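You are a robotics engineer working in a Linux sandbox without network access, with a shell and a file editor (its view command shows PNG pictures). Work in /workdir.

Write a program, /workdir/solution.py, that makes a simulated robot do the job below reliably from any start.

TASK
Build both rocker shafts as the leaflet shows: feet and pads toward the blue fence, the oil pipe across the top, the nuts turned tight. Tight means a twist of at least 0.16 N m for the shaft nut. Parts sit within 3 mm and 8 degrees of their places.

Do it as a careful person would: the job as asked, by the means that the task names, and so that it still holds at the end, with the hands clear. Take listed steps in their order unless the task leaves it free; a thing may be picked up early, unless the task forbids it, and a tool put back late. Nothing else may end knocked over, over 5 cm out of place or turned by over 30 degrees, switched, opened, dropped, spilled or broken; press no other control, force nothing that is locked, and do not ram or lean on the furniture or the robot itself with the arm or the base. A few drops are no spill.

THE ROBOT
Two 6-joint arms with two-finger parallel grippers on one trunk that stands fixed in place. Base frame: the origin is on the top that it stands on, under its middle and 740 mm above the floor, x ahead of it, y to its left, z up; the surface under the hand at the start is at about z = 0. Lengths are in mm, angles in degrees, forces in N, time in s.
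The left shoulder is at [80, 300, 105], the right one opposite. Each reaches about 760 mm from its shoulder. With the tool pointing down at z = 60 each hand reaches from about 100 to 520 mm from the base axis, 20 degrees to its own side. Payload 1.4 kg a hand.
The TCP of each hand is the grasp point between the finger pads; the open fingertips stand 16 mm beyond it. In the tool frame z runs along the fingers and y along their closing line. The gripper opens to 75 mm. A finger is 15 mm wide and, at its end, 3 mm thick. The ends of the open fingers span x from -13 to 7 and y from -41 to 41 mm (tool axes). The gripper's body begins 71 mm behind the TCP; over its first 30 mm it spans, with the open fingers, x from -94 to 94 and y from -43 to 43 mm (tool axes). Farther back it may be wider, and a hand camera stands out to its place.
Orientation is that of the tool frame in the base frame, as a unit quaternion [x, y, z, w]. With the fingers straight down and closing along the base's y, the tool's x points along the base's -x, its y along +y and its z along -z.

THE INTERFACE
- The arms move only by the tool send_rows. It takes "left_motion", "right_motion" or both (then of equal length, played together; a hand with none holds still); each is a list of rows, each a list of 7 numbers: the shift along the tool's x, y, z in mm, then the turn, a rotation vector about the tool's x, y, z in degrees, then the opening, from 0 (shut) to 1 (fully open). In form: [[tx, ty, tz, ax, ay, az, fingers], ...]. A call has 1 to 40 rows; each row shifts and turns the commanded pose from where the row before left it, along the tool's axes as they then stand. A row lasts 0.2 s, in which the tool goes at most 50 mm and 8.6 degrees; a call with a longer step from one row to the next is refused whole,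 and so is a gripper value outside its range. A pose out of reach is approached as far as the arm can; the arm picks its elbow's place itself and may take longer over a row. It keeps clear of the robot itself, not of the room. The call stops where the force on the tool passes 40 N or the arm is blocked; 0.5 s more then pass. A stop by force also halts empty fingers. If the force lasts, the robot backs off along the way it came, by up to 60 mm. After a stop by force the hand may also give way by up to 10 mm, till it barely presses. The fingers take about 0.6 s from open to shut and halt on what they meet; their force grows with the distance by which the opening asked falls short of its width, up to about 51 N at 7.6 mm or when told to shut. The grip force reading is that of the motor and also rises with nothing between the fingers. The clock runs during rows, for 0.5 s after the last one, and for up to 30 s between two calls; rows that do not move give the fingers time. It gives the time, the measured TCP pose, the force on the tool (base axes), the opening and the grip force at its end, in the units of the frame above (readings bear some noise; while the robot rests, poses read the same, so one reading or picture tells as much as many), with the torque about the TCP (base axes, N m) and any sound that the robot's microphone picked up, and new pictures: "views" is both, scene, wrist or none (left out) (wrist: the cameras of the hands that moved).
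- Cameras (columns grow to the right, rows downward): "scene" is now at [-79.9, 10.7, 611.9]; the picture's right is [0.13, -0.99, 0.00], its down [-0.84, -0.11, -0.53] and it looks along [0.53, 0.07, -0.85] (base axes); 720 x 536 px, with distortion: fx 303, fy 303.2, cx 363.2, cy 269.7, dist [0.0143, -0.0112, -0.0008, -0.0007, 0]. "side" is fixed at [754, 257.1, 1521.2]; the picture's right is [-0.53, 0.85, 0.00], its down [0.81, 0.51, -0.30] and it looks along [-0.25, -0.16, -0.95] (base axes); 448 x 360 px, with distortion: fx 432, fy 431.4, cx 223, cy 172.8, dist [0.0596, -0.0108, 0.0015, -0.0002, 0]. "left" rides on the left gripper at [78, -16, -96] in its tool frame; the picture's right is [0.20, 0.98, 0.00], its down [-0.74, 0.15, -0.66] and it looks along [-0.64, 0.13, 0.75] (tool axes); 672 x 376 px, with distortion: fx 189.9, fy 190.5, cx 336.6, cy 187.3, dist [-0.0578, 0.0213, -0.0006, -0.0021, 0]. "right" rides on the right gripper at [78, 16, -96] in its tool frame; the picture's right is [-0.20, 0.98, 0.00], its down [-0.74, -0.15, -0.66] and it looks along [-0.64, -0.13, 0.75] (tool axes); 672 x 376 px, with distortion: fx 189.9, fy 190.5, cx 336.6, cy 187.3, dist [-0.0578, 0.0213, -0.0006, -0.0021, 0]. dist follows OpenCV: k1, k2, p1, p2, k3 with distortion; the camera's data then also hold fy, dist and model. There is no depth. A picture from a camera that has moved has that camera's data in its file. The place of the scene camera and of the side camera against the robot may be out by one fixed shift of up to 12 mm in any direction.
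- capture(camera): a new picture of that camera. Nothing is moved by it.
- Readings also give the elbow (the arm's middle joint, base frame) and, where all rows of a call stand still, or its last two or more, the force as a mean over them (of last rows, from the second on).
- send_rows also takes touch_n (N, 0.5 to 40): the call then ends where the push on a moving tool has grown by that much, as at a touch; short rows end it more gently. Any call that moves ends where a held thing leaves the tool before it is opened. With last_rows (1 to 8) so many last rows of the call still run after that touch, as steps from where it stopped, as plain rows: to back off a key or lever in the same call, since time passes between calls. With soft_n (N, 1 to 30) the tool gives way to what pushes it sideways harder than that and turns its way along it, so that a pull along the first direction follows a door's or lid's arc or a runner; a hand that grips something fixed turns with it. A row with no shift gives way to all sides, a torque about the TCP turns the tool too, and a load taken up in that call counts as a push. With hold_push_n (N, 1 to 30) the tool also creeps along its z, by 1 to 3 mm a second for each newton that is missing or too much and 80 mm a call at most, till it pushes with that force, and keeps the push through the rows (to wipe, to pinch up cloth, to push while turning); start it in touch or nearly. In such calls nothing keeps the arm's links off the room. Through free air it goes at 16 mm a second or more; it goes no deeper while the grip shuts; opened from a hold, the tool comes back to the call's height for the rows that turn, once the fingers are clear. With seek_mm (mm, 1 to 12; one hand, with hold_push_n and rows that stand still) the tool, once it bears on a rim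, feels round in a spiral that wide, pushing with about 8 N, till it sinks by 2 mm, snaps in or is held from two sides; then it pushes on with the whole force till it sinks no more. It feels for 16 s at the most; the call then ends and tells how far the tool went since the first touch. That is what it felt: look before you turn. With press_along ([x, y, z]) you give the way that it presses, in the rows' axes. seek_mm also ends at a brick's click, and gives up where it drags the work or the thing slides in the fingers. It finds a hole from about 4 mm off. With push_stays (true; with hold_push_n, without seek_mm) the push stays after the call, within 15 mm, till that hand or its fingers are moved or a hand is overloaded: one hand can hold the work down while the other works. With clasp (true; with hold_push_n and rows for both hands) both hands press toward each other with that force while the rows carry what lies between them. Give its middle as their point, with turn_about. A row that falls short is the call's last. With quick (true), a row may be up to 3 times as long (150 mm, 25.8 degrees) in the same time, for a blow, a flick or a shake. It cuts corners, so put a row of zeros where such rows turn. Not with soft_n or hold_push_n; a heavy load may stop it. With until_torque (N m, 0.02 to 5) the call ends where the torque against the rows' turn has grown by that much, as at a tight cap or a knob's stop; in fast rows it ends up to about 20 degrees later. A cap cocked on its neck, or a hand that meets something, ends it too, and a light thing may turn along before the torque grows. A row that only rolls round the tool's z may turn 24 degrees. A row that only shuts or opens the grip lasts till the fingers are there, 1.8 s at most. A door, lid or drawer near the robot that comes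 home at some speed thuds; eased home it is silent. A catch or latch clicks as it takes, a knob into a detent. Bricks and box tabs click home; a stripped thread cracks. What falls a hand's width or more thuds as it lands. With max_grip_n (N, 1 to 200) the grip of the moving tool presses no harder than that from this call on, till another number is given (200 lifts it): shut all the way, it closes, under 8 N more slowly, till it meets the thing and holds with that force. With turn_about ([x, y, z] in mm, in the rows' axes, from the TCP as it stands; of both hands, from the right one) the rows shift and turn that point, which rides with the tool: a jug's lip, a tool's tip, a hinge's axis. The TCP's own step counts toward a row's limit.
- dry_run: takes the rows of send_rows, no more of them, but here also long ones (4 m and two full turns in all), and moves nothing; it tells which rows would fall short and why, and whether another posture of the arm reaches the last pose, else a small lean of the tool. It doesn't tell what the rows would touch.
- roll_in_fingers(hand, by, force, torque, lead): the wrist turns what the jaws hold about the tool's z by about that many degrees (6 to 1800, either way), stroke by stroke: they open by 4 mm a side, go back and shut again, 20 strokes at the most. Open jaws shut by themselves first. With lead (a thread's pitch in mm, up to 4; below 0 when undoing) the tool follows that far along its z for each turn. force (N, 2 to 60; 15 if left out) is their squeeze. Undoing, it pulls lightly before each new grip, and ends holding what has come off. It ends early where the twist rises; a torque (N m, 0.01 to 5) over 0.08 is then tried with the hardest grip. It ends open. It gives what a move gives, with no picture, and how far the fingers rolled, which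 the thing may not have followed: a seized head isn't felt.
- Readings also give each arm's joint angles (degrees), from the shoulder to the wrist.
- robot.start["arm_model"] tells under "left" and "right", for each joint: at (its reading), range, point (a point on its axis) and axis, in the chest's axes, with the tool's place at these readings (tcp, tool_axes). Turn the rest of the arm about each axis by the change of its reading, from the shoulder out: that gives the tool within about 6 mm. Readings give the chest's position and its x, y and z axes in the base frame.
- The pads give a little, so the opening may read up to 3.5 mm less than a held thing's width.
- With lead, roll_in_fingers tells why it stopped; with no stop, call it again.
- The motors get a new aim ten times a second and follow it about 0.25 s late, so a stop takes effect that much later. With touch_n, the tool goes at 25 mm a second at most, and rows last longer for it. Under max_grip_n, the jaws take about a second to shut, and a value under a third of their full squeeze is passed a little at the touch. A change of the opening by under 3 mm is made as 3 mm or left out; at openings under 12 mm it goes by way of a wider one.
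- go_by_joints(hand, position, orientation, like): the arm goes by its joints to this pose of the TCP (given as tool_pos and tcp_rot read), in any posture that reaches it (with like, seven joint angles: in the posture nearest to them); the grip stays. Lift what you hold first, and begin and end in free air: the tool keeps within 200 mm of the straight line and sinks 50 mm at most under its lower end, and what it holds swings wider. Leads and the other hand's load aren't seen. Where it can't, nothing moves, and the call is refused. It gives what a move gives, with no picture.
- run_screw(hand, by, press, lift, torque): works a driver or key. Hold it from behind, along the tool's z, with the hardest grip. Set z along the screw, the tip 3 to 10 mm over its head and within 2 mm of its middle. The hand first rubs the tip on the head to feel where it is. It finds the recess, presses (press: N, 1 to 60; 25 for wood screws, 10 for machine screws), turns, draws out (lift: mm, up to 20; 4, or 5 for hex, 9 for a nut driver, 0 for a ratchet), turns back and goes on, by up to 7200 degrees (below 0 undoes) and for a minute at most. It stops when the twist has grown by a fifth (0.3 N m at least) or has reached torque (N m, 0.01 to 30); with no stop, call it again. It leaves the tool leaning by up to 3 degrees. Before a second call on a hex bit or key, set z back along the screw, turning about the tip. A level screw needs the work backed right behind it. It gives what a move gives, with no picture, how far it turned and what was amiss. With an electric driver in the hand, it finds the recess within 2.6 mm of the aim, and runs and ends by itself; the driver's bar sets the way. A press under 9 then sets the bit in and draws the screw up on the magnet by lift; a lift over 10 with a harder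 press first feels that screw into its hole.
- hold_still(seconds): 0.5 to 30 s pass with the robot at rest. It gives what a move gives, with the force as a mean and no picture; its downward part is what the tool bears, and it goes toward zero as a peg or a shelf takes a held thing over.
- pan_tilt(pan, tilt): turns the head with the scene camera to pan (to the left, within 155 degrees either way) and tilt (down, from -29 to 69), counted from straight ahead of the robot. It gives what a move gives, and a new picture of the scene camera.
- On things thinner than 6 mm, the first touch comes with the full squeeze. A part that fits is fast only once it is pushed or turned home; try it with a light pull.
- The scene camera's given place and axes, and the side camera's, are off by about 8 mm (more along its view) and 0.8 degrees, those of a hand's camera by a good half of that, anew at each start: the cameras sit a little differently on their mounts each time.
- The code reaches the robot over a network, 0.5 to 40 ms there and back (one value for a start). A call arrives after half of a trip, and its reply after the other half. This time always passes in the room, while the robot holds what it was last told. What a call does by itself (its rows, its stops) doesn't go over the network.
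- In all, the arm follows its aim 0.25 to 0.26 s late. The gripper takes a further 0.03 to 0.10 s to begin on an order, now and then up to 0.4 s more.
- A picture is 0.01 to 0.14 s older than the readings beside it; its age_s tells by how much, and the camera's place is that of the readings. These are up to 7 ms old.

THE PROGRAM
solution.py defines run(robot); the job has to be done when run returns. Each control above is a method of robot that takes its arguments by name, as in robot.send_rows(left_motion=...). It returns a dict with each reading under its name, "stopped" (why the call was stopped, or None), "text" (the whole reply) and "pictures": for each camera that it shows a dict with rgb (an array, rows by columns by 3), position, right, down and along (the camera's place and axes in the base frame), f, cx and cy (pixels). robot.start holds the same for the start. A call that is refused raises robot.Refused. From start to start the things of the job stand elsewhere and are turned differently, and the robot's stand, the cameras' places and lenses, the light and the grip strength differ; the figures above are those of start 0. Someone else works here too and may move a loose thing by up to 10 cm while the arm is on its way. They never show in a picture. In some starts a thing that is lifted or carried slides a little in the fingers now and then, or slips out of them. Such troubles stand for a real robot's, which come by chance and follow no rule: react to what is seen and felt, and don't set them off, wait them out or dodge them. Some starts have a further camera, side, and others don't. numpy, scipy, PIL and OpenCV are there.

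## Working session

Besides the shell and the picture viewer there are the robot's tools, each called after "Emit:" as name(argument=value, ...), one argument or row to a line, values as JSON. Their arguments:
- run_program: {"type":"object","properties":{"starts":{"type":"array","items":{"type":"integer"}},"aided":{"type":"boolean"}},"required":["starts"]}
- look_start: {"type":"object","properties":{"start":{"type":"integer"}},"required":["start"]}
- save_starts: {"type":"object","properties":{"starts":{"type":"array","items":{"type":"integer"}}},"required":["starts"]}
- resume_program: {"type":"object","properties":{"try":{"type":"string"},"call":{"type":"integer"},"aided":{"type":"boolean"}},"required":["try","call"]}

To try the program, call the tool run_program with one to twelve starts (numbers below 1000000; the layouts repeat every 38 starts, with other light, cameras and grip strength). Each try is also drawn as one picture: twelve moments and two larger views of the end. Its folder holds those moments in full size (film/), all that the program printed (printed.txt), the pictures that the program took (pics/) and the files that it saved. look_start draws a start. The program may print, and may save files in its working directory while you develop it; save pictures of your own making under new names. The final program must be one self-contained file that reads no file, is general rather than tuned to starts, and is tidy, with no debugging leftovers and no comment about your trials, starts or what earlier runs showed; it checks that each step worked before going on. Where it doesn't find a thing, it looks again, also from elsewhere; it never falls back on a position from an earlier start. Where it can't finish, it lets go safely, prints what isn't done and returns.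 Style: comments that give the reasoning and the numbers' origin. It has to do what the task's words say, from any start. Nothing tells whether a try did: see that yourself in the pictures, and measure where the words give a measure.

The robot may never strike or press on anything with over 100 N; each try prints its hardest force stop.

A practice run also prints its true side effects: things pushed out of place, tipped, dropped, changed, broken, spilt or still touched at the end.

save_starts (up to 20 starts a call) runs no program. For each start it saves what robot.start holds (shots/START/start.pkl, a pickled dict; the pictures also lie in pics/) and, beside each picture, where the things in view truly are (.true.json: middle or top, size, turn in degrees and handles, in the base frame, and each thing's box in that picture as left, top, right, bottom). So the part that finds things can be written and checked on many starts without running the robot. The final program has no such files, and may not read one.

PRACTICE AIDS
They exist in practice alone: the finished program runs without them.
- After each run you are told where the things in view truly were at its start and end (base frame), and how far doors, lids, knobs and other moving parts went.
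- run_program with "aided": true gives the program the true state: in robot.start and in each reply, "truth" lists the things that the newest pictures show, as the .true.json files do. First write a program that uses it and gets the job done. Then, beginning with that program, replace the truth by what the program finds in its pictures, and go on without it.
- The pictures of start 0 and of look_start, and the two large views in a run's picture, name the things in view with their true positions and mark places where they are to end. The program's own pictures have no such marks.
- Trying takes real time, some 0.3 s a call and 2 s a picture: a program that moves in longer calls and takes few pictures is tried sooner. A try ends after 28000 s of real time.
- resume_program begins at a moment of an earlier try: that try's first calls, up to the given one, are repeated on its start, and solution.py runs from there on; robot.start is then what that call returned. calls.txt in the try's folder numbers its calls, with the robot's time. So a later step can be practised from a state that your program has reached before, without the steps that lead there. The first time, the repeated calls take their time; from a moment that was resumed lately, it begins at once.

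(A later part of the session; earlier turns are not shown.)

```bash
cd /workdir; cat src/a_geometry.py src/b_shapes.py src/c_parts.py
```

```text
from collections import Counter
from copy import copy
from itertools import product
from operator import itemgetter

import cv2
import numpy as np
from scipy.sparse.csgraph import dijkstra
from scipy.spatial.transform import Rotation

# ----------------------------------------------------------------------------
# Geometry. Poses are 4 x 4 matrices; lengths are in mm and angles in degrees.
# ----------------------------------------------------------------------------
inv = np.linalg.inv
norm = np.linalg.norm


def pose(rot=None, at=(0, 0, 0)):
    rot = np.eye(3) if rot is None else np.asarray(rot)
    at = np.asarray(at, float)
    out = np.zeros(np.broadcast_shapes(rot.shape[:-2], at.shape[:-1]) + (4, 4))
    out[..., :3, :3], out[..., :3, 3], out[..., 3, 3] = rot, at, 1
    return out


def turn(axis, angle):
    """Rotation(s) about the axis 0, 1 or 2."""
    a = np.radians(angle)
    i, j = (axis + 1) % 3, (axis + 2) % 3
    out = np.zeros(np.shape(a) + (3, 3))
    out[..., axis, axis] = 1
    out[..., i, i] = out[..., j, j] = np.cos(a)
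    out[..., j, i], out[..., i, j] = np.sin(a), -np.sin(a)
    return out


def flat(x, y, z=0.0, yaw=0.0):
    """The pose of something that lies level."""
    return pose(turn(2, yaw), np.stack(np.broadcast_arrays(x, y, z), -1))


def nudge(v):
    """The pose of a shift v[:3] and a rotation vector v[3:]."""
    v = np.asarray(v, float)
    return pose(Rotation.from_rotvec(v[..., 3:], degrees=True).as_matrix(), v[..., :3])


def rotvec(rot):
    return Rotation.from_matrix(rot).as_rotvec(degrees=True)


def six(frame):
    """The inverse of nudge."""
    return np.concatenate([frame[..., :3, 3], rotvec(frame[..., :3, :3])], -1)


def place(frame, points):
    """Points of a frame (or of a stack of frames) in the frame above it."""
    return points @ np.swapaxes(frame[..., :3, :3], -1, -2) + frame[..., None, :3, 3]


def shifted(frame, by):
    out = frame.copy()
    out[..., :3, 3] += by
    return out


def slid(frame, x, y, yaw):
    """The frame, shifted over the bench and turned about the upright through its origin."""
    spot = pose(at=frame[:3, 3])
    return spot @ flat(x, y, 0, yaw) @ inv(spot) @ frame


def lowest(frames, balls):
    """The height of the lowest of a frame's balls (x, y, z, radius)."""
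    return (frames[..., 2, :3] @ balls[:, :3].T - balls[:, 3]).min(-1) + frames[..., 2, 3]


def yaw_of(frame):
    return np.degrees(np.arctan2(frame[..., 1, 0] - frame[..., 0, 1],
                                 frame[..., 0, 0] + frame[..., 1, 1]))


def lean_of(frame):
    return np.degrees(np.arccos(np.clip(frame[..., 2, 2], -1, 1)))


def wrap(angle, period=360.0):
    return (angle + period / 2) % period - period / 2


def attitude(heading, pitch):
    """Fingers down, then swung toward the heading by pitch: the closing line stays level."""
    return turn(2, heading) @ turn(1, 180.0 - np.asarray(pitch))


def heading_of(tool):
    """The way that the hand faces; the closing line lies across it."""
    return np.degrees(np.arctan2(-tool[..., 0, 1], tool[..., 1, 1]))


def between(a, b, steps):
    """Poses on the straight way from a (left out) to b."""
    t = np.arange(1, steps + 1)[:, None] / steps
    swing = Rotation.from_rotvec(t * rotvec(a[:3, :3].T @ b[:3, :3]), degrees=True)
    return pose(a[:3, :3] @ swing.as_matrix(), a[:3, 3] + t * (b[:3, 3] - a[:3, 3]))


# ----------------------------------------------------------------------------
# The arm's kinematics, with the lengths that robot.start["arm_model"] gives.
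# Joints: base yaw, shoulder, elbow, wrist pitch, wrist yaw, roll; the same signs for both arms.
# ----------------------------------------------------------------------------
SIDE = {"left": 1, "right": -1}
OTHER = {"left": "right", "right": "left"}
BASE = {hand: np.array([60.0, 300.0 * side, 0.0]) for hand, side in SIDE.items()}
SHOULDER = (20.0, 105.0)            # out from the base axis, and up
UPPER_ARM, FOREARM, WRIST = 264.0, 252.2, 74.0
FOREARM_CRANK = 13.76               # the forearm's line against the elbow's reading
TCP_FROM_WRIST = np.array([43.95, 0.0, 166.3])   # the fingers stand off the roll axis
JOINT_LOW = np.array([-148.0, -88, 2, -88, -88, -118])
JOINT_HIGH = np.array([148.0, 118, 175, 88, 88, 118])


def links(hand, q):
    """The shoulder, elbow and wrist points and the tool's pose for joint angles q[..., 6]."""
    q = np.asarray(q, float)
    yaw = turn(2, q[..., 0])

    def along(angle, length):
        return (yaw @ turn(1, angle))[..., 2] * length

    shoulder = BASE[hand] + yaw @ np.array([SHOULDER[0], 0, SHOULDER[1]])
    elbow = shoulder + along(q[..., 1], UPPER_ARM)
    wrist = elbow + along(q[..., 1] + q[..., 2] - FOREARM_CRANK, FOREARM)
    pitch = q[..., 1:4].sum(-1)
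    pivot = wrist + along(pitch, WRIST)
    rot = yaw @ turn(1, pitch) @ turn(0, q[..., 4]) @ turn(2, q[..., 5])
    return shoulder, elbow, wrist, pivot, pose(rot, pivot + rot @ TCP_FROM_WRIST)


def forward(hand, q):
    return links(hand, q)[-1]


def inverse(hand, tool):
    """Joint angles for tool poses; out of reach the elbow comes out stretched."""
    rot = tool[..., :3, :3]
    pivot = tool[..., :3, 3] - rot @ TCP_FROM_WRIST - BASE[hand]
    yaw = np.degrees(np.arctan2(pivot[..., 1], pivot[..., 0]))
    local = turn(2, -yaw) @ rot
    pitch = np.degrees(np.arctan2(local[..., 0, 2], local[..., 2, 2])) % 360
    side = -np.degrees(np.arcsin(np.clip(local[..., 1, 2], -1, 1)))
    roll = np.degrees(np.arctan2(local[..., 1, 0], local[..., 1, 1]))
    radius = np.hypot(pivot[..., 0], pivot[..., 1])
    out = radius - SHOULDER[0] - WRIST * np.sin(np.radians(pitch))
    up = pivot[..., 2] - SHOULDER[1] - WRIST * np.cos(np.radians(pitch))
    cosine = (out ** 2 + up ** 2 - UPPER_ARM ** 2 - FOREARM ** 2) / (2 * UPPER_ARM * FOREARM)
    bend = np.arccos(np.clip(cosine, -1, 1))
    lean = np.degrees(np.arctan2(out, up)
                      - np.arctan2(FOREARM * np.sin(bend), UPPER_ARM + FOREARM * np.cos(bend)))
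    elbow = np.degrees(bend) + FOREARM_CRANK
    return np.stack([yaw, lean, elbow, pitch - lean - elbow, side, roll], -1)


def leeway(q):
    """How many degrees the joints keep from the nearest limit."""
    angles = np.radians([q[..., 1], q[..., 1] + q[..., 2] - FOREARM_CRANK, q[..., 1:4].sum(-1)])
    radius = SHOULDER[0] + np.tensordot([UPPER_ARM, FOREARM, WRIST], np.sin(angles), 1)
    # A stretched elbow and a wrist over the base axis are singular, so they count as limits. So does
    # the fold of elbow and wrist from which dry_run tells that the arm would meet itself.
    return np.min([np.minimum(q - JOINT_LOW, JOINT_HIGH - q).min(-1), q[..., 2] - FOREARM_CRANK - 12,
                   (radius - 50) / 4, 167 - q[..., 2] - q[..., 3] / 2], 0)


def gravity_levers(hand, q):
    """What gravity does at each joint, from rough link weights (in kg m)."""
    q = np.asarray(q, float)
    shoulder, elbow, wrist, pivot, tool = links(hand, q)
    yaw = turn(2, q[..., 0])
    across = yaw[..., 1]
    grip = pivot + tool[..., :3, :3] @ np.array([5.0, 0, 70])
    masses = [(1.4, (shoulder + elbow) / 2), (1.0, (elbow + wrist) / 2), (0.4, wrist),
              (0.4, pivot), (0.7, grip)]
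    joints = [(shoulder, across, 0), (elbow, across, 1), (wrist, across, 3),
              (pivot, (yaw @ turn(1, q[..., 1:4].sum(-1)))[..., 0], 4), (pivot, tool[..., :3, 2], 4)]
    out = [sum(m * (np.cross(at - point, [0, 0, -1]) * axis).sum(-1) for m, at in masses[first:])
           for point, axis, first in joints]
    return np.stack([0 * out[0]] + out, -1) / 1000


# Roughly how many mm the fingertips travel for a degree of each joint.
JOINT_TRAVEL = np.array([7.0, 8, 7, 4.5, 3.2, 1.5])


class Chain:
    """Where an arm truly is for given joint readings: a Kalman filter fed by its own camera.

    The state is the base's error (6), the joints' offsets (6), their give under gravity (6), a
    shift of the tool (3) and a local rest (6) that fades as the arm moves on. The spreads are
    those of fits to many views of the fixture; the wrist's offsets are by far the largest.
    """
    SPREAD = np.array([12, 12, 6, 0.6, 0.6, 2, 0.1, 0.3, 0.3, 3, 2, 4, 0.01, 0.2, 0.2, 2, 2, 2,
                       2, 1, 4, 0.6, 0.6, 0.6, 0.15, 0.15, 0.15])
    GIVE = np.array([0, 0.35, 0.2, 3, 4, 0])     # degrees per kg m
    LOCAL = slice(21, 27)

    def __init__(self, hand):
        self.hand = hand
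        self.state, self.covariance = np.zeros(len(self.SPREAD)), np.diag(self.SPREAD ** 2)

    def parts(self, q, state):
        """The base's correction, the joints' errors and the tool's correction."""
        base = pose(at=BASE[self.hand]) @ nudge(state[..., :6]) @ pose(at=-BASE[self.hand])
        errors = state[..., 6:12] + (self.GIVE + state[..., 12:18]) * gravity_levers(self.hand, q)
        return base, errors, pose(at=state[..., 18:21]) @ nudge(state[..., self.LOCAL])

    def links(self, q):
        """The links in the arm's own frame, and that frame."""
        base, errors, tip = self.parts(q, self.state)
        *points, tool = links(self.hand, q + errors)
        return (*points, tool @ tip, base)

    def tool(self, q, state=None):
        base, errors, tip = self.parts(q, self.state if state is None else state)
        return base @ forward(self.hand, q + errors) @ tip

    def solve(self, tool):
        """The joint readings that bring the tool to these poses."""
        base, _, tip = self.parts(np.zeros(6), self.state)
        true = inverse(self.hand, inv(base) @ tool @ inv(tip))
        return true - self.parts(true - self.state[6:12], self.state)[1]

    def slopes(self, q):
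        return six(inv(self.tool(q)) @ self.tool(q, self.state + 0.01 * np.eye(len(self.state)))).T / 0.01

    def doubt(self, q):
        """The covariance of the tool's pose, as a nudge."""
        slopes = self.slopes(q)
        return slopes @ self.covariance @ slopes.T

    def learn(self, q, found, covariance):
        """Take in a picture's verdict: the tool's nudge and the covariance that is left of doubt."""
        doubt = self.doubt(q)
        gain = self.covariance @ self.slopes(q).T @ inv(doubt)
        self.state = self.state + gain @ found
        self.covariance = self.covariance - gain @ (doubt - covariance) @ gain.T

    def moved(self, distance):
        keep = np.ones(len(self.state))
        keep[self.LOCAL] = np.exp(-distance / 200)
        self.state = self.state * keep
        self.covariance = (self.covariance * np.outer(keep, keep)
                           + np.diag((1 - keep ** 2) * self.SPREAD ** 2))


# ----------------------------------------------------------------------------
# Shapes: the edges that a camera can see of a thing, and the solids that hide edges.
# ----------------------------------------------------------------------------
def circle(x, y, radius, count=16):
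    a = np.arange(count) * 2 * np.pi / count
    return np.c_[x + radius * np.cos(a), y + radius * np.sin(a)]


class Shape:
    """Edge points with their tangents. Where radii isn't 0 the point is on a round bar's axis."""

    def __init__(self):
        self.points, self.tangents, self.radii = np.zeros((0, 3)), np.zeros((0, 3)), np.zeros(0)
        self.solids = []

    def add(self, points, tangents, radius=0.0):
        self.points = np.vstack([self.points, points])
        self.tangents = np.vstack([self.tangents, np.broadcast_to(tangents, np.shape(points))])
        self.radii = np.r_[self.radii, np.broadcast_to(radius, len(points))]

    def line(self, a, b, count, radius=0.0):
        a, b = np.array(a, float), np.array(b, float)
        self.add(a + (np.arange(count)[:, None] + 0.5) / count * (b - a), (b - a) / norm(b - a), radius)

    def arc(self, x, y, z, radius, count, start=0, end=360):
        a = np.radians(start + (np.arange(count) + 0.5) / count * (end - start))
        self.add(np.c_[x + radius * np.cos(a), y + radius * np.sin(a), z + 0 * a],
                 np.c_[-np.sin(a), np.cos(a), 0 * a])

    def rod(self, a, b, radius, count):
        """A round bar: its two outlines depend on where it is seen from."""
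        for signed in {radius, -radius}:
            self.line(a, b, count, signed)

    def prism(self, outline, low, high):
        """An upright convex solid (outline counter-clockwise), kept as half spaces."""
        q = np.array(outline, float)
        side = np.roll(q, -1, 0) - q
        n = np.c_[side[:, 1], -side[:, 0]] / norm(side, axis=1)[:, None]
        self.solids.append(np.vstack([np.c_[n, 0 * n[:, 0], (n * q).sum(1)],
                                      [0, 0, 1, high], [0, 0, -1, -low]]))

    def box(self, x0, x1, y0, y1, z0, z1, bevel, counts, foot=False):
        """A box. Of edges rounded by a bevel only the outline shows."""
        def corners(inset):
            return [(x0 + inset, y0 + inset), (x1 - inset, y0 + inset),
                    (x1 - inset, y1 - inset), (x0 + inset, y1 - inset)]

        self.prism(corners(0.2 * bevel), z0 + 0.2 * bevel, z1 - 0.2 * bevel)
        ends = corners(bevel)
        for i, (a, b) in enumerate(zip(ends, ends[1:] + ends[:1])):
            for z in (z1 - bevel, z0 + bevel)[:1 + foot]:
                self.rod((*a, z), (*b, z), bevel, counts[i % 2])
            self.rod((*a, z0 + bevel), (*a, z1 - bevel), bevel, counts[2])

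    def edges(self, eye):
        toward = eye - self.points
        toward -= self.tangents * (toward * self.tangents).sum(1, keepdims=True)
        far = norm(toward, axis=1, keepdims=True) + 1e-9
        radii = self.radii[:, None]
        near = np.minimum(np.abs(radii) / far, 1.0)
        return self.points + (np.abs(radii) * near * toward + radii * np.sqrt(1 - near ** 2)
                              * np.cross(self.tangents, toward)) / far, self.tangents

    def hides(self, eye, points, shrink=0.4):
        """Which of the points lie behind one of the solids."""
        hidden = np.zeros(len(points), bool)
        for planes in self.solids:
            room = planes[:, 3] - shrink - planes[:, :3] @ eye
            rate = (points - eye) @ planes[:, :3].T
            t = room / np.where(np.abs(rate) < 1e-9, 1e-9, rate)
            enter = np.where(rate <= -1e-9, t, -np.inf).max(1)
            leave = np.where(rate > -1e-9, t, np.inf).min(1)
            hidden |= (enter < leave) & (enter < 1) & (leave > 0)
        return hidden


def in_sight(eye, points, blockers, shrink=0.4):
    """Which points none of the blockers, (shape, pose) pairs, hides."""
    shown = np.ones(len(points), bool)
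    for shape, frame in blockers:
        back = inv(frame)
        shown &= ~shape.hides(place(back, eye[None])[0], place(back, points), shrink)
    return shown


# The fixture, measured from hand camera pictures. Its origin is on the bench midway between the
# shafts; x runs along the fence from the IN shaft to the EX shaft, y toward the fence.
SHAFT_X = (-65.0, 65.0)
PLATE = (-135.1, 124.9, -44.4, 75.2, 2.1, 11.7)     # x0, x1, y0, y1, z0, z1; between its bevels
FENCE = (-129.8, 115.7, 30.1, 38.9, 12.0, 151.1)
BLOCK = (-24.2, 24.2, -22.8, 24.5, 12.0, 34.1)      # under each shaft
BOLT_X, BOLT_Y = (-122.0, 112.0), (-32.1, 63.0)
SEAT_Z, SHOULDER_Z, STUD_TOP = 40.0, 146.0, 176.1
SHAFT_RADIUS, STUD_RADIUS = 9.8, 5.37


def fixture_shape(stacks=(SEAT_Z, SEAT_Z)):
    """stacks: how high the two shafts are covered by parts."""
    shape = Shape()
    shape.box(*PLATE, 0, (24, 12, 1), foot=True)
    shape.box(*FENCE, 4.2, (24, 1, 14))
    shape.line((FENCE[0] + 3, FENCE[2], 14.2), (FENCE[1] - 3, FENCE[2], 14.2), 16)
    for x in BOLT_X:                                # the washers of the front bolts
        shape.arc(x, BOLT_Y[0], 15.4, 8.25, 12)
    for x, stack in zip(SHAFT_X, stacks):
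        shape.box(x + BLOCK[0], x + BLOCK[1], *BLOCK[2:], 0, (5, 5, 2))
        shape.arc(x, 0, 36.8, 15, 12)               # the foot of the boss that the parts sit on
        shape.prism(circle(x, 0, SHAFT_RADIUS), BLOCK[5], SHOULDER_Z)
        shape.prism(circle(x, 0, STUD_RADIUS), SHOULDER_Z, STUD_TOP)
        if stack < SHOULDER_Z - 12:
            shape.rod((x, 0, stack + 5), (x, 0, SHOULDER_Z - 3), SHAFT_RADIUS,
                      int((SHOULDER_Z - stack) / 6))
            shape.arc(x, 0, SHOULDER_Z, 9.45, 12)
        if stack < STUD_TOP - 12:
            shape.rod((x, 0, max(stack, SHOULDER_Z) + 4), (x, 0, STUD_TOP - 3), STUD_RADIUS, 8)
            shape.arc(x, 0, STUD_TOP, 5.05, 8)
    return shape


# A finger's outline in the tool frame, measured from the hand cameras: at each z its thickness
# (on the flat face toward the camera, at x = 5.7) and the x of its curved back.
FINGER_Z = np.array([16.0, 8, 0, -10, -25, -40])
FINGER_THICK = np.array([3.0, 4.44, 5.88, 7.52, 13.53, 19.78])
FINGER_BACK = np.array([-2.0, -12.19, -20.21, -28.7, -41.73, -54.52])
FINGER_FACE = 5.7


def finger_outline(side, gap):
    outer = np.c_[FINGER_FACE + 0 * FINGER_Z, side * (gap / 2 + FINGER_THICK), FINGER_Z]
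    inner = np.c_[FINGER_BACK, side * (gap / 2 + 0.051 * (16 - FINGER_Z)), FINGER_Z]
    return outer, inner


def finger_shape(gap):
    shape = Shape()
    for side in (-1, 1):
        outer, inner = finger_outline(side, gap)
        shape.line((FINGER_FACE, side * gap / 2, 16), outer[0], 3)
        for i in range(5):
            shape.line(outer[i], outer[i + 1], 4)
            if i:
                shape.line(inner[i], inner[i + 1], 4)
    return shape


# ----------------------------------------------------------------------------
# The parts, measured from hand camera pictures. A part's origin is the middle of its bore's lower
# end (the pipe's: midway between its eyes), and in its place it has the fixture's axes.
# ----------------------------------------------------------------------------
PITCHES = (*range(5, 50, 5), 48)    # beyond that the camera would touch the bench


class Hold:
    """A way to hold a part; tool is the tool's pose in the part's frame."""

    def __init__(self, x, y, toe, heading, off, pitch, width):
        heading = heading + off
        self.pitch, self.width, self.toe, self.middle = pitch, width, toe, np.array([x, y, toe + 6, 1])
        self.awkward = 0.1 * abs(off)
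        rot = attitude(heading, pitch)
        # The fingers' lowest corner lies so far behind (x, y) that the pads are centred on it.
        corner = np.array([x, y, toe]) - (8 - 0.22 * pitch) * turn(2, heading)[:, 0]
        self.tool = pose(rot, corner - rot @ (FINGER_FACE, 0, FINGER_Z[0]))

    def rolled(self, angle, z):
        """The same hold on a round bar that runs along x at the height z, turned about it."""
        hold, swing = copy(self), pose(at=(0, 0, z)) @ pose(turn(0, angle)) @ pose(at=(0, 0, -z))
        hold.tool, hold.middle = swing @ self.tool, swing @ self.middle
        hold.pitch, hold.awkward = 180 - lean_of(hold.tool), 0.15 * abs(angle)
        return hold

    def at(self, frames):
        """The tool's poses for a part that lies at frames; the fingertips stay over the bench."""
        tools = frames @ self.tool
        tools[..., 2, 3] += np.maximum(0, -self.toe - frames[..., 2, 3])
        return tools


class Kind:
    """period: the turn after which it looks the same (0 for round parts).

    discs (x, y, radius, top) cover it from above. A grip is (x, y, heading, play, width): the
    fingers close across the heading, which may be off by play before they touch the part elsewhere.
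    toe is the fingertips' height over the part's underside. pinches (x, y, z, heading, roll, width)
    are all the lines along which fingers could close on it, if only to shift it on the bench.
    downs are its directions that may point down after a fall, unless it looks upright again.
    """

    def __init__(self, name, height, period, toe, discs, grips, pinches, downs):
        self.name, self.height, self.period = name, height, period
        self.middle = max(height / 2, toe + 5)
        self.turns = np.arange(0, 360, period or 15)
        self.holds = [Hold(x, y, toe, heading, off, pitch, width) for x, y, heading, play, width in grips
                      for off in np.unique(np.linspace(-play, play, 5)) for pitch in PITCHES]
        self.discs, self.pinches, self.shape = np.array(discs, float), np.array(pinches, float), Shape()
        self.bores, self.face = [], np.zeros((0, 3))    # face: points on its top, to read its colour at
        self.balls = np.array([(x + u, y + v, z, size) for x, y, radius, top in self.discs
                               for size in [min(4, top / 2)] for z in {size, top - size}
                               for u, v in circle(0, 0, radius - size, 8 if radius > 9 else 1 + 3 * (radius > 5))])
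        self.centre = (self.balls[:, :3].min(0) + self.balls[:, :3].max(0)) / 2
        self.radius = (norm(self.balls[:, :3] - self.centre, axis=1) + self.balls[:, 3]).max()
        self.rests = []         # its poses with the centre over the origin
        for down in [(0, 0, -1), *downs]:
            rest = pose(Rotation.align_vectors([(0, 0, -1)], [down])[0].as_matrix()) @ pose(at=-self.centre)
            self.rests.append(shifted(rest, (0, 0, -lowest(rest, self.balls))))

    def blocks(self, frame):
        """Posts that cover it, however it lies."""
        x, y, radius, top = self.discs.T
        cos, sin = abs(frame[2, 2]), norm(frame[2, :2])
        return [post(u, v, r + sin * h, w + cos * h + sin * r)
                for (u, v, w), r, h in zip(place(frame, np.c_[x, y, top / 2]), radius, top / 2)]

    def gaps(self, balls):
        """How far balls of its own frame keep from it; below 0 inside."""
        x, y, radius, top = self.discs.T
        side = np.hypot(balls[..., :1] - x, balls[..., 1:2] - y) - radius
        return corner_gap(side, np.abs(balls[..., 2:3] - top / 2) - top / 2).min(-1) - balls[..., 3]

    def ring(self, x, outer, bore, low, high, arcs=((0, 360),)):
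        for start, end in arcs:
            self.shape.arc(x, 0, high, outer, (end - start) // 15, start, end)
            self.shape.arc(x, 0, low, outer, (end - start) // 24, start, end)
        for z in (low, high):
            self.shape.arc(x, 0, z, bore, 16)
        self.shape.rod((x, 0, low), (x, 0, high), outer + 0.25, int((high - low) / 4) + 1)
        self.shape.prism(circle(x, 0, outer, 24), low, high)
        self.bores.append((x, bore))
        self.face = np.vstack([self.face, np.c_[circle(x, 0, 0.4 * bore + 0.6 * outer), np.full(16, high)]])

    def wall(self, a, b, low, high, count):
        self.shape.line((*a, high), (*b, high), count)
        self.shape.line((*a, low), (*b, low), (count + 1) // 2)


def make_round(name, outer, height, toe):
    kind = Kind(name, height, 0, toe, [(0, 0, outer, height)], [(0, 0, 0, 0, 2 * outer)],
                [(0, 0, height / 2, 0, 0, 2 * outer)], [(0, 1, 0)])
    kind.ring(0, outer - 0.15, 10.3, 0.3, height - 0.3)
    return kind


def make_pedestal():
    kind = Kind("pedestal", 22, 360, 5,
                [(0, 0, 17, 22), (-9, 20, 9, 22), (9, 20, 9, 22), (0, 20, 9, 22),
                 (-19, 25.4, 4, 22), (19, 25.4, 4, 22)],
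                [(0, 0, 90, 10, 34), (0, 0, 270, 12, 34), (0, 6, 0, 0, 46.4), (0, 6, 180, 0, 46.4)],
                [(0, 0, 11, 90, 0, 34), (0, 6, 11, 0, 0, 46.4)], [(0, 1, 0), (1, -0.25, 0)])
    kind.ring(0, 16.75, 10.45, 0.2, 21.9, ((135, 405),))
    kind.shape.prism([(-22.9, 21.7), (22.9, 21.7), (22.9, 29.4), (-22.9, 29.4)], 0, 21.9)
    kind.shape.prism([(-12.9, 12), (12.9, 12), (17.1, 21.7), (-17.1, 21.7)], 0, 21.9)
    kind.wall((-22.9, 29.4), (22.9, 29.4), 0, 21.9, 12)
    for s in (-1, 1):
        outline = [(s * 12.9, 12), (s * 17.1, 21.7), (s * 22.9, 21.7), (s * 22.9, 29.4)]
        for a, b in zip(outline, outline[1:]):
            kind.wall(a, b, 0, 21.9, 2)
        for corner in outline[2:]:
            kind.shape.line((*corner, 0), (*corner, 21.9), 3)
    return kind


def make_rocker(name, length):
    pad = 8 - length
    kind = Kind(name, 16, 360, 3.5,
                [(0, 0, 17, 16), (-22, 0, 9.5, 15), (-34, 0, 8, 15), (pad, 5.5, 9.5, 15), (22, 0, 9, 15),
                 (36, 0, 8, 16), (36, -12, 7, 15), (36, 15, 5, 13)],
                [(0, 0, 0, 25, 34), (0, 0, 180, 25, 34)],
                [(0, 0, 8, heading, 0, 34) for heading in (-20, 0, 20)]
                + [(-34, 0, 8, 0, 0, 15), (pad, 5.5, 8, 0, 0, 17.5), (22, 0, 8, 0, 0, 17),
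                   (-22, 0, 8, 0, 90, 13), (0, 0, 8, 0, 90, 16)], [(0, 0, 1), (0, 1, 0), (-0.1, -1, 0)])
    kind.ring(0, 16.7, 10.3, 0.3, 15.7, ((42, 138), (222, 318)))
    shape = kind.shape
    shape.prism([(-length, -3.6), (-12, -10.5), (-12, 10.5), (-length, 3.6)], 1.5, 14.2)
    shape.prism([(12, -10.7), (29, -6.8), (29, 6.8), (12, 10.7)], 1.5, 14.2)
    shape.prism(circle(pad, 6.2, 7.9), 1.5, 14.2)
    shape.prism([(29, -7), (43, -7), (43, 7), (29, 7)], 1.5, 14.2)
    kind.face = np.array([(x, y, 14.2) for x in np.linspace(pad, 26, 12) for y in (-2, 2) if abs(x) > 17])
    kind.wall((-length, -3.6), (-13, -10.4), 1.5, 14.2, 12)
    kind.wall((-13, 10.4), (pad + 9, 6.2), 1.5, 14.2, 8)
    kind.wall((-length, -3.6), (-length, 6.2), 1.5, 14.2, 2)
    for z in (1.5, 14.2):
        shape.arc(pad, 6.2, z, 7.9, 8, 0, 180)
    shape.line((-length, -3.6, 1.5), (-length, -3.6, 14.2), 3)
    for s in (-1, 1):
        kind.wall((13, s * 10.5), (26, s * 7.4), 1.5, 14.2, 4)
    shape.rod((36, -5, 8), (36, 6, 8), 6.8, 3)      # the adjuster's boss, and its screw
    shape.rod((36, 8, 8), (36, 17, 8), 3.9, 3)
    for y in (-18, 20.3):
        shape.line((34, y, 8), (38, y, 8), 2)
    return kind


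def make_pipe():
    kind = Kind("pipe", 8, 180, 10,
                [(s * x, 0, r, top) for s in (-1, 1) for x, r, top in (
                    (65, 14, 8), (47, 5, 8), (38, 5, 9), (29, 5, 17), (20, 5, 24), (12, 5, 24), (4, 5, 24))],
                [(0, 0, 0, 0, 8)],
                [(x, 0, z, 0, roll, 8) for x, z in ((0, 19.5), (42, 4)) for roll in range(0, 180, 20)]
                + [(65, 0, 4, heading, 0, 27.5) for heading in (-40, -20, 0, 20, 40)], [(0, 0.81, 0.59)])
    # Straight ahead of an arm, the wrist can only bring the pipe to the studs leaning toward the fence.
    kind.holds += [hold.rolled(angle, 19.5) for hold in kind.holds[1:7] for angle in (-30, -15, 15, 30)]
    kind.shape.rod((-19, 0, 19.5), (19, 0, 19.5), 4, 10)
    for s in (-1, 1):
        kind.ring(s * 65, 13.6, 6.65, 0.3, 7.7)
        kind.shape.prism([(s * 44 + u, v) for u, v in ((-9, -3), (9, -3), (9, 3), (-9, 3))], 1, 6)
        kind.shape.rod((s * 50, 0, 4), (s * 37, 0, 4), 4, 3)
        kind.shape.rod((s * 33, 0, 6.2), (s * 23, 0, 17.3), 4, 3)
    return kind


def make_nut():
    kind = Kind("nut", 15, 60, 4, [(0, 0, 11.5, 15)], [(0, 0, 0, 0, 19)], [(0, 0, 8, 0, 0, 19), (0, 0, 8, 30, 0, 22)],
                [(0, 1, 0.12), (0, 0, 1)])
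    corners = circle(0, 0, 10.9, 6)
    kind.shape.prism(corners, 0, 15)
    kind.bores, kind.face = [(0, 5.55)], np.c_[circle(0, 0, 7.8), np.full(16, 15)]
    for z in (0, 15):
        kind.shape.arc(0, 0, z, 5.55, 12)
    kind.shape.arc(0, 0, 0.6, 11.2, 14)             # the flange
    for a, b in zip(corners, np.roll(corners, 1, 0)):
        kind.shape.line((*a, 15), (*b, 15), 4)
        kind.shape.line((*a, 2), (*a, 15), 2)
    return kind


PEDESTAL, PIPE, NUT = make_pedestal(), make_pipe(), make_nut()
INLET, EXHAUST = make_rocker("inlet rocker", 59.6), make_rocker("exhaust rocker", 51.6)
WASHER, SLEEVE = make_round("washer", 16, 4, -4), make_round("sleeve", 14, 24, 6)
KINDS = (PEDESTAL, INLET, EXHAUST, WASHER, SLEEVE, PIPE, NUT)
RACK_Z = 12.0       # the washers lie on the ridges of a rack
```

```bash
cd /workdir; cat src/e_room.py src/f_arm.py
```

```text
# ----------------------------------------------------------------------------
# The room: what the arms must keep clear of, and ways through it.
# ----------------------------------------------------------------------------
def block(frame, x0, x1, y0, y1, top, radius=0.0):
    """Something that stands on the bench: a rectangle of the frame, widened by radius."""
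    x, y, _ = place(frame, np.array([[(x0 + x1) / 2, (y0 + y1) / 2, 0]]))[0]
    yaw = np.radians(yaw_of(frame))
    return (x, y, np.cos(yaw), np.sin(yaw), (x1 - x0) / 2, (y1 - y0) / 2, radius, top)


def post(x, y, radius, top):
    return (x, y, 1.0, 0.0, 0.0, 0.0, radius, top)


def corner_gap(a, b):
    """The signed distance from a corner, for points that lie a and b outside its two faces."""
    return np.hypot(np.maximum(a, 0), np.maximum(b, 0)) + np.minimum(np.maximum(a, b), 0)


def block_gaps(blocks, balls):
    """The distance from the nearest block for each of balls[..., (x, y, z, radius)]."""
    x, y, z, size = (np.ascontiguousarray(balls[..., k], np.float32) for k in range(4))
    gaps = np.full(x.shape, 99.0, np.float32)
    if not x.size:
        return gaps
    low, high, lowest = [(v - size).min() for v in (x, y)], [(v + size).max() for v in (x, y)], (z - size).min()
    for bx, by, cos, sin, half_x, half_y, radius, top in np.array(blocks, np.float32):
        reach = half_x + half_y + radius + 40
        if lowest > top + 40 or not (low[0] - reach < bx < high[0] + reach
                                     and low[1] - reach < by < high[1] + reach):
            continue
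        u = np.abs((x - bx) * cos + (y - by) * sin) - half_x
        v = np.abs((y - by) * cos - (x - bx) * sin) - half_y
        gaps = np.minimum(gaps, corner_gap(corner_gap(u, v) - radius, z - top) - size)
    return gaps


def shut_fingers():
    """Both fingers as small balls (x, y, z, radius) along their edges, in the tool frame."""
    balls = []
    for z in (14.5, 8, 1, -7, -16, -25, -34, -43, -52, -61, -70):
        thick = np.interp(-z, [*-FINGER_Z, 52], [*FINGER_THICK, 28]) - 1.5
        back = np.interp(-z, [*-FINGER_Z, 70], [*FINGER_BACK, -90]) + 1.5
        face = FINGER_FACE - 1
        section = [(face, thick), (back, 1.5 + 0.05 * (16 - z))]
        if z < 5:
            section += [(face, 1.5), ((face + back) / 2, 0.5 * thick + 2)]
        if z < -20:
            section += [(face, thick / 2), (0.75 * face + 0.25 * back, 0.75 * thick + 1),
                        (0.25 * face + 0.75 * back, 0.25 * thick + 3)]
        balls += [(x, side * y, z, 1.5) for x, y in section for side in (-1, 1)]
    return np.array(balls)


FINGERS = shut_fingers()


def finger_balls(gap, balls=FINGERS):
    """Balls of the shut fingers at this opening, or at each of these openings."""
    return balls + np.sign(balls[:, 1:2]) * np.multiply.outer(gap, [[0, 0.5, 0, 0]])


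def body_balls(hand):
    """The gripper's body (x from -94 to 8, y within 43, from z = -71 back), camera and wrist."""
    camera = nominal_mount(hand)[:3, 3]
    balls = [(x, y, -84, 14) for x in (-80, -61, -43, -24, -6) for y in (-30, -10, 10, 30)]
    balls += [(-44.5, 0, z, r) for z, r in ((-122, 48), (-150, 38), (-175, 38))]
    balls += [(*camera, 21)] + [(x, camera[1] * x / 78, -108, 13) for x in (18, 38, 58)]
    return np.array(balls, float)


def carried(frames, balls):
    """Balls of a frame (or of a stack of frames) in the frame above it."""
    at = place(frames, balls[..., :3])
    return np.concatenate([at, np.broadcast_to(balls[..., 3:], at.shape[:-1] + (1,))], -1)


def arm_balls(chain, q):
    """The gripper's body, then the links, in the arm's own frame."""
    shoulder, elbow, wrist, pivot, tool, _ = chain.links(q)
    # The motor of the wrist's yaw stands out along that joint's axis.
    motor = pivot + 80 / WRIST * np.cross(pivot - wrist, turn(2, q[:, 0])[..., 1])
    crank = elbow - 60 * (turn(2, q[:, 0]) @ turn(1, q[:, 1] + q[:, 2]))[..., 0]    # where the forearm begins
    arm = [np.c_[a + t * (b - a), np.full(len(a), r)] for a, b, r, shares in (
        (shoulder, elbow, 45, (0.25, 0.5, 0.75, 1)), (crank, wrist, 42, (0, 0.25, 0.5, 0.75, 1)),
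        (wrist, pivot, 38, (0.5, 1)), (pivot, motor, 36, (0.6, 1))) for t in shares]
    return np.concatenate([carried(tool, body_balls(chain.hand)), np.stack(arm, 1)], 1)


def segment_gaps(a, b, balls):
    """The distances of balls[n, m] from the segments a[n] to b[n]."""
    along, offset = (b - a)[:, None], balls[..., :3] - a[:, None]
    share = np.clip((offset * along).sum(-1) / (along ** 2).sum(-1), 0, 1)
    return norm(offset - share[..., None] * along, axis=-1) - balls[..., 3]


PARKING = {hand: np.array([100.0 * side, -10, 100, 85, 0, 0]) for hand, side in SIDE.items()}   # turned aside
MAST = [post(0, 0, 35, 700), post(0, 0, 50, 75)]
TRUNK = MAST + [post(*base[:2], 48, 140) for base in BASE.values()]
# The robot won't let a hand come as near to the arms' bases as it could; these bounds are dry_run's.
KEEP_OUT = [b for base in BASE.values()
            for b in (post(*base[:2], 60, 140), block(pose(at=base), -20, 20, -83, 83, 66, 28))]


class Room:
    """Blocks on the bench. big(balls) tells the distance from the large things round it, and
    setbacks are the (hand, pose) pairs from which something has gone wrong."""

    def __init__(self, blocks, big=None, setbacks=()):
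        self.blocks, self.big, self.setbacks = list(blocks), big, setbacks

    def dislike(self, chain, tools):
        """What is taken off the mark of poses within about 30 mm and 20 degrees of a setback."""
        offs = [six(inv(tool) @ tools) / (30, 30, 30, 20, 20, 20)
                for hand, tool in self.setbacks if hand == chain.hand]
        return sum(8 * np.exp(-(off ** 2).sum(-1)) for off in offs)

    def gaps(self, balls, bench=True):
        gaps = block_gaps(self.blocks, balls)
        if self.big is not None:
            gaps = np.minimum(gaps, self.big(balls))
        return np.minimum(gaps, balls[..., 2] - balls[..., 3]) if bench else gaps

    def bulk(self, chain, q):
        """How far the gripper's body and the arm keep from the room and from the robot."""
        shoulder, elbow, *_, base = chain.links(q)
        every = arm_balls(chain, q)
        body = every[:, :len(body_balls(chain.hand))]
        other = OTHER[chain.hand]
        own = np.minimum(block_gaps(KEEP_OUT, body), segment_gaps(shoulder, elbow, body) - 50)
        return np.minimum(own.min(1), np.min([
            self.gaps(carried(base, every)), block_gaps(MAST + [post(*BASE[other][:2], 56, 140)], every),
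            segment_gaps(*links(other, PARKING[other][None])[:2], every) - 50], (0, 2)))

    def tips(self, chain, tool, balls, bench=True):
        """How far the fingers, or what they hold, keep from the room and from the robot."""
        balls = carried(tool, balls)
        own = carried(inv(chain.links(np.zeros(6))[-1]), balls)
        return np.minimum(self.gaps(balls, bench), block_gaps(MAST + KEEP_OUT, own)).min(-1)

    def clearance(self, chain, q, balls):
        return np.minimum(self.bulk(chain, q), self.tips(chain, chain.tool(q), balls))


def joint_line(a, b, step):
    steps = int(norm((b - a) * JOINT_TRAVEL) / step) + 1
    return a + (b - a) * np.arange(steps + 1)[:, None] / steps


def find_way(room, chain, start, goal, balls, margin=22.0):
    """Joint postures from start to goal with clear straight joint moves between them, or None.

    Near an end that is itself closer than the margin, the way need only open out from it.
    """
    ends = np.array([start, goal])
    end_gaps = room.clearance(chain, ends, balls)

    def clear(a, b):
        line = joint_line(a, b, 12)
        apart = norm((line[:, None] - ends) * JOINT_TRAVEL, axis=2)
        need = np.minimum((end_gaps - 1 + 0.12 * np.maximum(apart - 15, 0)).min(1), margin)
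        return leeway(line).min() > min(0, leeway(ends).min() - 1) and all(
            (room.clearance(chain, line[part], balls) >= need[part]).all()
            for part in (slice(1, None, 4), slice(None)))

    if clear(start, goal):
        return [start, goal]
    # Stops on the way: the ends raised and drawn in, and postures scattered round the direct line.
    draw = np.random.default_rng(0)
    stops = [q + (0, -back, back - lift - fold, fold, 0, 0) for q in (start, (start + goal) / 2, goal)
             for back in (0, 12, 28) for lift in (0, 10, 22, 38) for fold in (0, -15)]
    stops += [np.r_[q[0], bent, q[4:]] for q in np.linspace(start, goal, 6)
              for bent in ((-12, 85, 75), (5, 60, 70), (20, 45, 55))]
    stops += list(start + draw.random((160, 1)) * (goal - start) + (0, -12, -5, -5, 0, 0)
                  + draw.normal(size=(160, 6)) * (22, 20, 20, 18, 15, 25))
    stops = np.clip(stops, JOINT_LOW + (3, 45, 28, 3, 3, 3), JOINT_HIGH - 3)
    stops = stops[(room.clearance(chain, stops, balls) > margin + 4) & (leeway(stops) > 2)]
    nodes = np.vstack([ends, stops])
    lengths = norm((nodes[:, None] - nodes) * JOINT_TRAVEL, axis=2)
    lengths = 20 + lengths + lengths ** 2 / 300     # short legs are the likelier to be clear
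    checked = set()
    for _ in range(1500):   # the shortest way so far is checked, and blocked legs are struck out
        total, before = dijkstra(lengths, indices=0, return_predecessors=True)
        if not np.isfinite(total[1]):
            break
        way = [1]
        while way[-1]:
            way.append(before[way[-1]])
        blocked = [leg for leg in zip(way, way[1:]) if leg not in checked and not clear(*nodes[list(leg)])]
        checked.update(zip(way, way[1:]))
        for leg in blocked:
            lengths[leg] = lengths[leg[::-1]] = np.inf
        if not blocked:
            stops, way = list(nodes[way]), [start]
            while len(stops) > 1:   # stops that aren't needed are left out
                k = next((k for k in range(len(stops) - 2) if clear(way[-1], stops[k])), len(stops) - 2)
                way.append(stops[k])
                stops = stops[:k + 1]
            return way
    return None


def fixture_blocks(fixture):
    """The plate and its bolts, the fence with the ribs behind it (as steps), the shafts' blocks."""
    x0, x1, y0, y1, _, top = FENCE
    return ([block(fixture, *PLATE[:4], PLATE[5]), block(fixture, x0, x1, y0, y1, top)]
            + [block(fixture, x, x, y, y, 22, 8.5) for x in BOLT_X for y in BOLT_Y]
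            + [block(fixture, x0, x1, y0, y, z) for y, z in ((46, 125), (57, 92), (68, 58))]
            + [block(fixture, x + BLOCK[0], x + BLOCK[1], *BLOCK[2:4], SEAT_Z) for x in SHAFT_X])


def shaft_blocks(fixture, x):
    return [block(fixture, x, x, 0, 0, SHOULDER_Z, SHAFT_RADIUS),
            block(fixture, x, x, 0, 0, STUD_TOP, STUD_RADIUS + 1)]


# ----------------------------------------------------------------------------
# One arm: moves that allow for its joints' friction, and pictures that correct its readings.
# ----------------------------------------------------------------------------
class Trouble(Exception):
    """A step didn't work out; the caller looks again and tries anew."""


FULL_GAP = 75.0
BACKLASH = np.array([0.2, 0.04, 0.03, 0.04, 0.05, 0.03])    # degrees each way, seen in pictures


class Arm:
    def __init__(self, robot, hand):
        self.robot, self.hand, self.chain = robot, hand, Chain(hand)
        self.sample_view = View(robot.start["pictures"][hand])
        self.mount, _ = fit_mount(self.sample_view, hand, robot.start[hand + "_finger_gap"])
        self.sample_view.cover_gripper(self.mount, FULL_GAP)
        self.opening = FULL_GAP
        self.arrival = None     # the pose in free air from which the present close work began
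        self.bound_for = None   # the posture for which it last set out
        self.trail = []         # and the way that it took
        self.play, self.motors = np.zeros(6), None
        self.read(robot.start)
        self.command = None     # the commanded joints; unknown at first and after a stop

    def read(self, reply):
        rot = Rotation.from_quat(reply[self.hand + "_tcp_rot"]).as_matrix()
        motors = inverse(self.hand, pose(rot, reply[self.hand + "_tool_pos"]))
        if self.motors is not None:
            self.play = np.clip(self.play + motors - self.motors, -BACKLASH, BACKLASH)
            self.chain.moved(norm((motors - self.motors) * JOINT_TRAVEL))
        self.motors, self.q = motors, motors - self.play
        self.gap = reply[self.hand + "_finger_gap"]
        self.force = np.array(reply[self.hand + "_wrist_force"])
        self.torque = np.array(reply[self.hand + "_wrist_torque"])

    @property
    def tool(self):
        return self.chain.tool(self.q)

    def lag(self, q, way):
        """By how much the joints trail their command (degrees) when they have moved this way.

        It is friction, which grows with a joint's load, and a little sag; fitted to many stops.
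        """
        levers = gravity_levers(self.hand, q)
        return (way * ([0.38, 0.45, 0.55, 0.62, 0.5, 0.65] + np.abs(levers) * [0, 0.95, 1.05, 0, 5, 0])
                - levers * [0, 0.35, 0.5, 2, 10, 0])

    def rest_command(self):
        """Rows count from the commanded pose, which can't be read: set it to where the arm is."""
        tool = forward(self.hand, np.clip(self.motors, JOINT_LOW + 1, JOINT_HIGH - 1))
        like = [*self.motors[:2], 0.0, *self.motors[2:]]
        self.command = inverse(self.hand, tool)
        try:
            self.read(self.robot.go_by_joints(
                hand=self.hand, position=tool[:3, 3].tolist(), like=[float(a) for a in like],
                orientation=Rotation.from_matrix(tool[:3, :3]).as_quat().tolist()))
        except self.robot.Refused:
            pass    # the command stays, and after a stop that is close to the arm's pose anyway

    def send(self, commands, **options):
        """One row for each set of commanded joints. Tells whether a stop asked for has ended it."""
        commands = self.split(np.clip(commands, JOINT_LOW + 0.1, JOINT_HIGH - 0.1))
        poses = forward(self.hand, np.vstack([self.command, commands]))
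        rows = np.c_[six(inv(poses[:-1]) @ poses[1:]), np.full(len(commands), self.opening / FULL_GAP)]
        for k in range(0, len(rows), 40):
            reply = self.robot.send_rows(**{self.hand + "_motion": rows[k:k + 40].tolist()}, **options)
            self.read(reply)
            if reply["stopped"]:
                self.rest_command()
                if options.keys() & {"touch_n", "until_torque"}:
                    return True
                raise Trouble("the %s arm was stopped: %s" % (self.hand, reply["stopped"]))
            if "out of reach" in reply["text"]:
                self.rest_command()
                raise Trouble("the %s arm fell short" % self.hand)
        self.command = commands[-1]
        return False

    def follow(self, postures, stride, rest=3, **options):
        """Go through closely spaced postures at stride mm a row, easing in and out, and rest.

        Each joint's command leads by its lag. A joint that goes on the way it came keeps the lag
        that it has, for the first degrees.
        """
        if self.command is None:
            self.rest_command()
        postures = np.vstack([self.q, postures])
        moves = six(inv(forward(self.hand, postures[:-1])) @ forward(self.hand, postures[1:]))
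        # A row may turn 8.6 degrees and go 50 mm, so a degree counts like 6 mm.
        way = np.r_[0, np.cumsum(np.maximum(norm(moves[:, :3], axis=1), 6 * norm(moves[:, 3:], axis=1)))]
        count = int(way[-1] / stride) + 2
        speeds = np.minimum(1, np.minimum(np.arange(count) + 1, count - np.arange(count)) / 2.2)
        marks = np.cumsum(speeds) / speeds.sum() * way[-1]
        stations = np.array([np.interp(marks, way, joint) for joint in postures.T]).T
        lag = self.command - self.motors
        came = np.sign(lag) * (np.abs(lag) > 0.5 * np.abs(self.lag(self.q, np.sign(lag))))
        extra = np.clip(lag - self.lag(self.q, came), -0.5, 0.5)
        at, command, commands = self.q.copy(), self.command.copy(), []
        for station in stations:
            moving = np.abs(station - at) * JOINT_TRAVEL > 0.4
            going = np.sign(station - at)
            extra = extra * np.where(moving, (going == came) * np.exp(-np.abs(station - at) / 12), 1)
            command = np.where(moving, station + going * BACKLASH + self.lag(station, going) + extra, command)
            at = np.where(moving, station, at)
            commands.append(command)
        return self.send(commands + [command] * rest, **options)

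    def split(self, commands):
        """Halve the rows that are too long for the robot."""
        commands = np.vstack([self.command, commands])
        while True:
            poses = forward(self.hand, commands)
            moves = six(inv(poses[:-1]) @ poses[1:])
            long = np.flatnonzero((norm(moves[:, :3], axis=1) > 49) | (norm(moves[:, 3:], axis=1) > 8.5))
            if not len(long):
                return commands[1:]
            commands = np.insert(commands, long + 1, (commands[long] + commands[long + 1]) / 2, 0)

    def travel(self, goal, room, balls=None, stride=40):
        """Go to the posture goal by a clear way."""
        fingers, self.bound_for = finger_balls(self.gap), goal
        every = fingers if balls is None else np.vstack([fingers, balls])
        for margin in (25, 12):
            way = find_way(room, self.chain, self.q, goal, every, margin)
            if way is not None:
                self.trail = way
                return self.go_through(way[1:], stride)
        if goal is not PARKING[self.hand] or not self.trail:
            raise Trouble("no clear way for the %s arm" % self.hand)
        # Boxed in: back the way it came, and anew from there.
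        back, self.trail = self.trail[::-1], []
        self.go_through(back, stride)
        self.travel(goal, room, balls, stride)

    def go_through(self, postures, stride=40):
        self.arrival = None
        self.follow(np.vstack([joint_line(a, b, 8)[1:] for a, b in zip([self.q, *postures], postures)]), stride)
        self.arrival = self.tool

    def back_out(self):
        """Leave close work the way it was begun, upward first."""
        if self.arrival is not None:
            self.glide(shifted(self.tool, (0, 0, max(0, self.arrival[2, 3] - self.tool[2, 3]))), self.arrival)

    def balls(self):
        """The gripper's body and the links, in the base frame."""
        return carried(self.chain.links(self.q)[-1], arm_balls(self.chain, self.q[None])[0])

    def glide(self, *tools, stride=8, **options):
        """Go through these true poses in straight lines."""
        poses = [self.tool]
        for tool in tools:
            poses += list(between(poses[-1], tool, int(norm(six(inv(poses[-1]) @ tool)) / 3) + 1))
        postures = self.chain.solve(np.array(poses[1:]))
        if leeway(postures).min() < min(-1.0, leeway(self.q) - 1):
            raise Trouble("the %s arm can't reach there" % self.hand)
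        return self.follow(postures, stride, **options)

    def settle(self, tool, within=1.5, tries=4):
        """Nudge the joints through their friction till the tool is at this pose. In free air only.

        The shoulder and the elbow stick and slip in jumps of 3 mm or so; what is left after them
        is taken out by the wrist, at the price of a slight tilt.
        """
        for _ in range(tries):
            off = tool[:3, 3] - self.tool[:3, 3]
            if norm(off * (1, 1, 0.6)) < within:
                break
            need = self.chain.solve(tool) - self.q
            need[:3] *= np.abs(need[:3]) > (0.25, 0.35, 0.35)
            slopes = (self.chain.tool(self.q + np.eye(6)) - self.tool)[:, :3, 3].T
            left, wrist = (off - slopes @ need) * (1, 1, 0.3), slopes[:, 3:5] * np.c_[[1, 1, 0.3]]
            need[3:5] += np.linalg.solve(wrist.T @ wrist + np.eye(2), wrist.T @ left)
            way = np.sign(need)
            # A joint that turns back is asked a little too little, so that it doesn't overshoot.
            lead = way * np.maximum((self.command - self.motors) * way, 0.8 * self.lag(self.q, way) * way)
            self.send([np.where(np.abs(need) * JOINT_TRAVEL > 0.35,
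                                self.q + need + way * BACKLASH + lead,
                                self.motors + 0.8 * (self.command - self.motors))] * 3)

    def grip(self, opening, **options):
        if self.command is None:
            self.rest_command()
        self.opening = opening
        self.send(np.array([self.command] * 2), **options)

    def look(self):
        """A picture of the hand camera, placed by what is known of the arm so far."""
        view = View(self.robot.capture(camera=self.hand)["pictures"][self.hand])
        view.cover_gripper(self.mount, self.gap)
        view.frame = self.tool @ self.mount
        return view

    def sight(self, view, shape, frame, free=(1e-3, 1e-3, 1e-3), blockers=(), search=None):
        """Fit a shape that lies at about frame, with this spread of x, y and yaw."""
        tool, prior = self.tool, np.zeros((9, 9))
        prior[:6, :6], prior[6:, 6:] = self.chain.doubt(self.q), np.diag(np.square(free))
        fit = Fit(view, shape, lambda x: inv(tool @ nudge(x[..., :6]) @ self.mount)
                  @ slid(frame, x[..., 6], x[..., 7], x[..., 8]), prior, blockers)
        if search:
            fit.search(search)
        return fit.refine()

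    def learn(self, fit):
        """Correct the arm by a fit from sight; gives the shape's pose."""
        self.chain.learn(self.q, fit.x[:6], fit.covariance()[:6, :6])
        fit.view.frame = self.tool @ self.mount
        return fit.view.frame @ fit.frame_of(fit.x)
```

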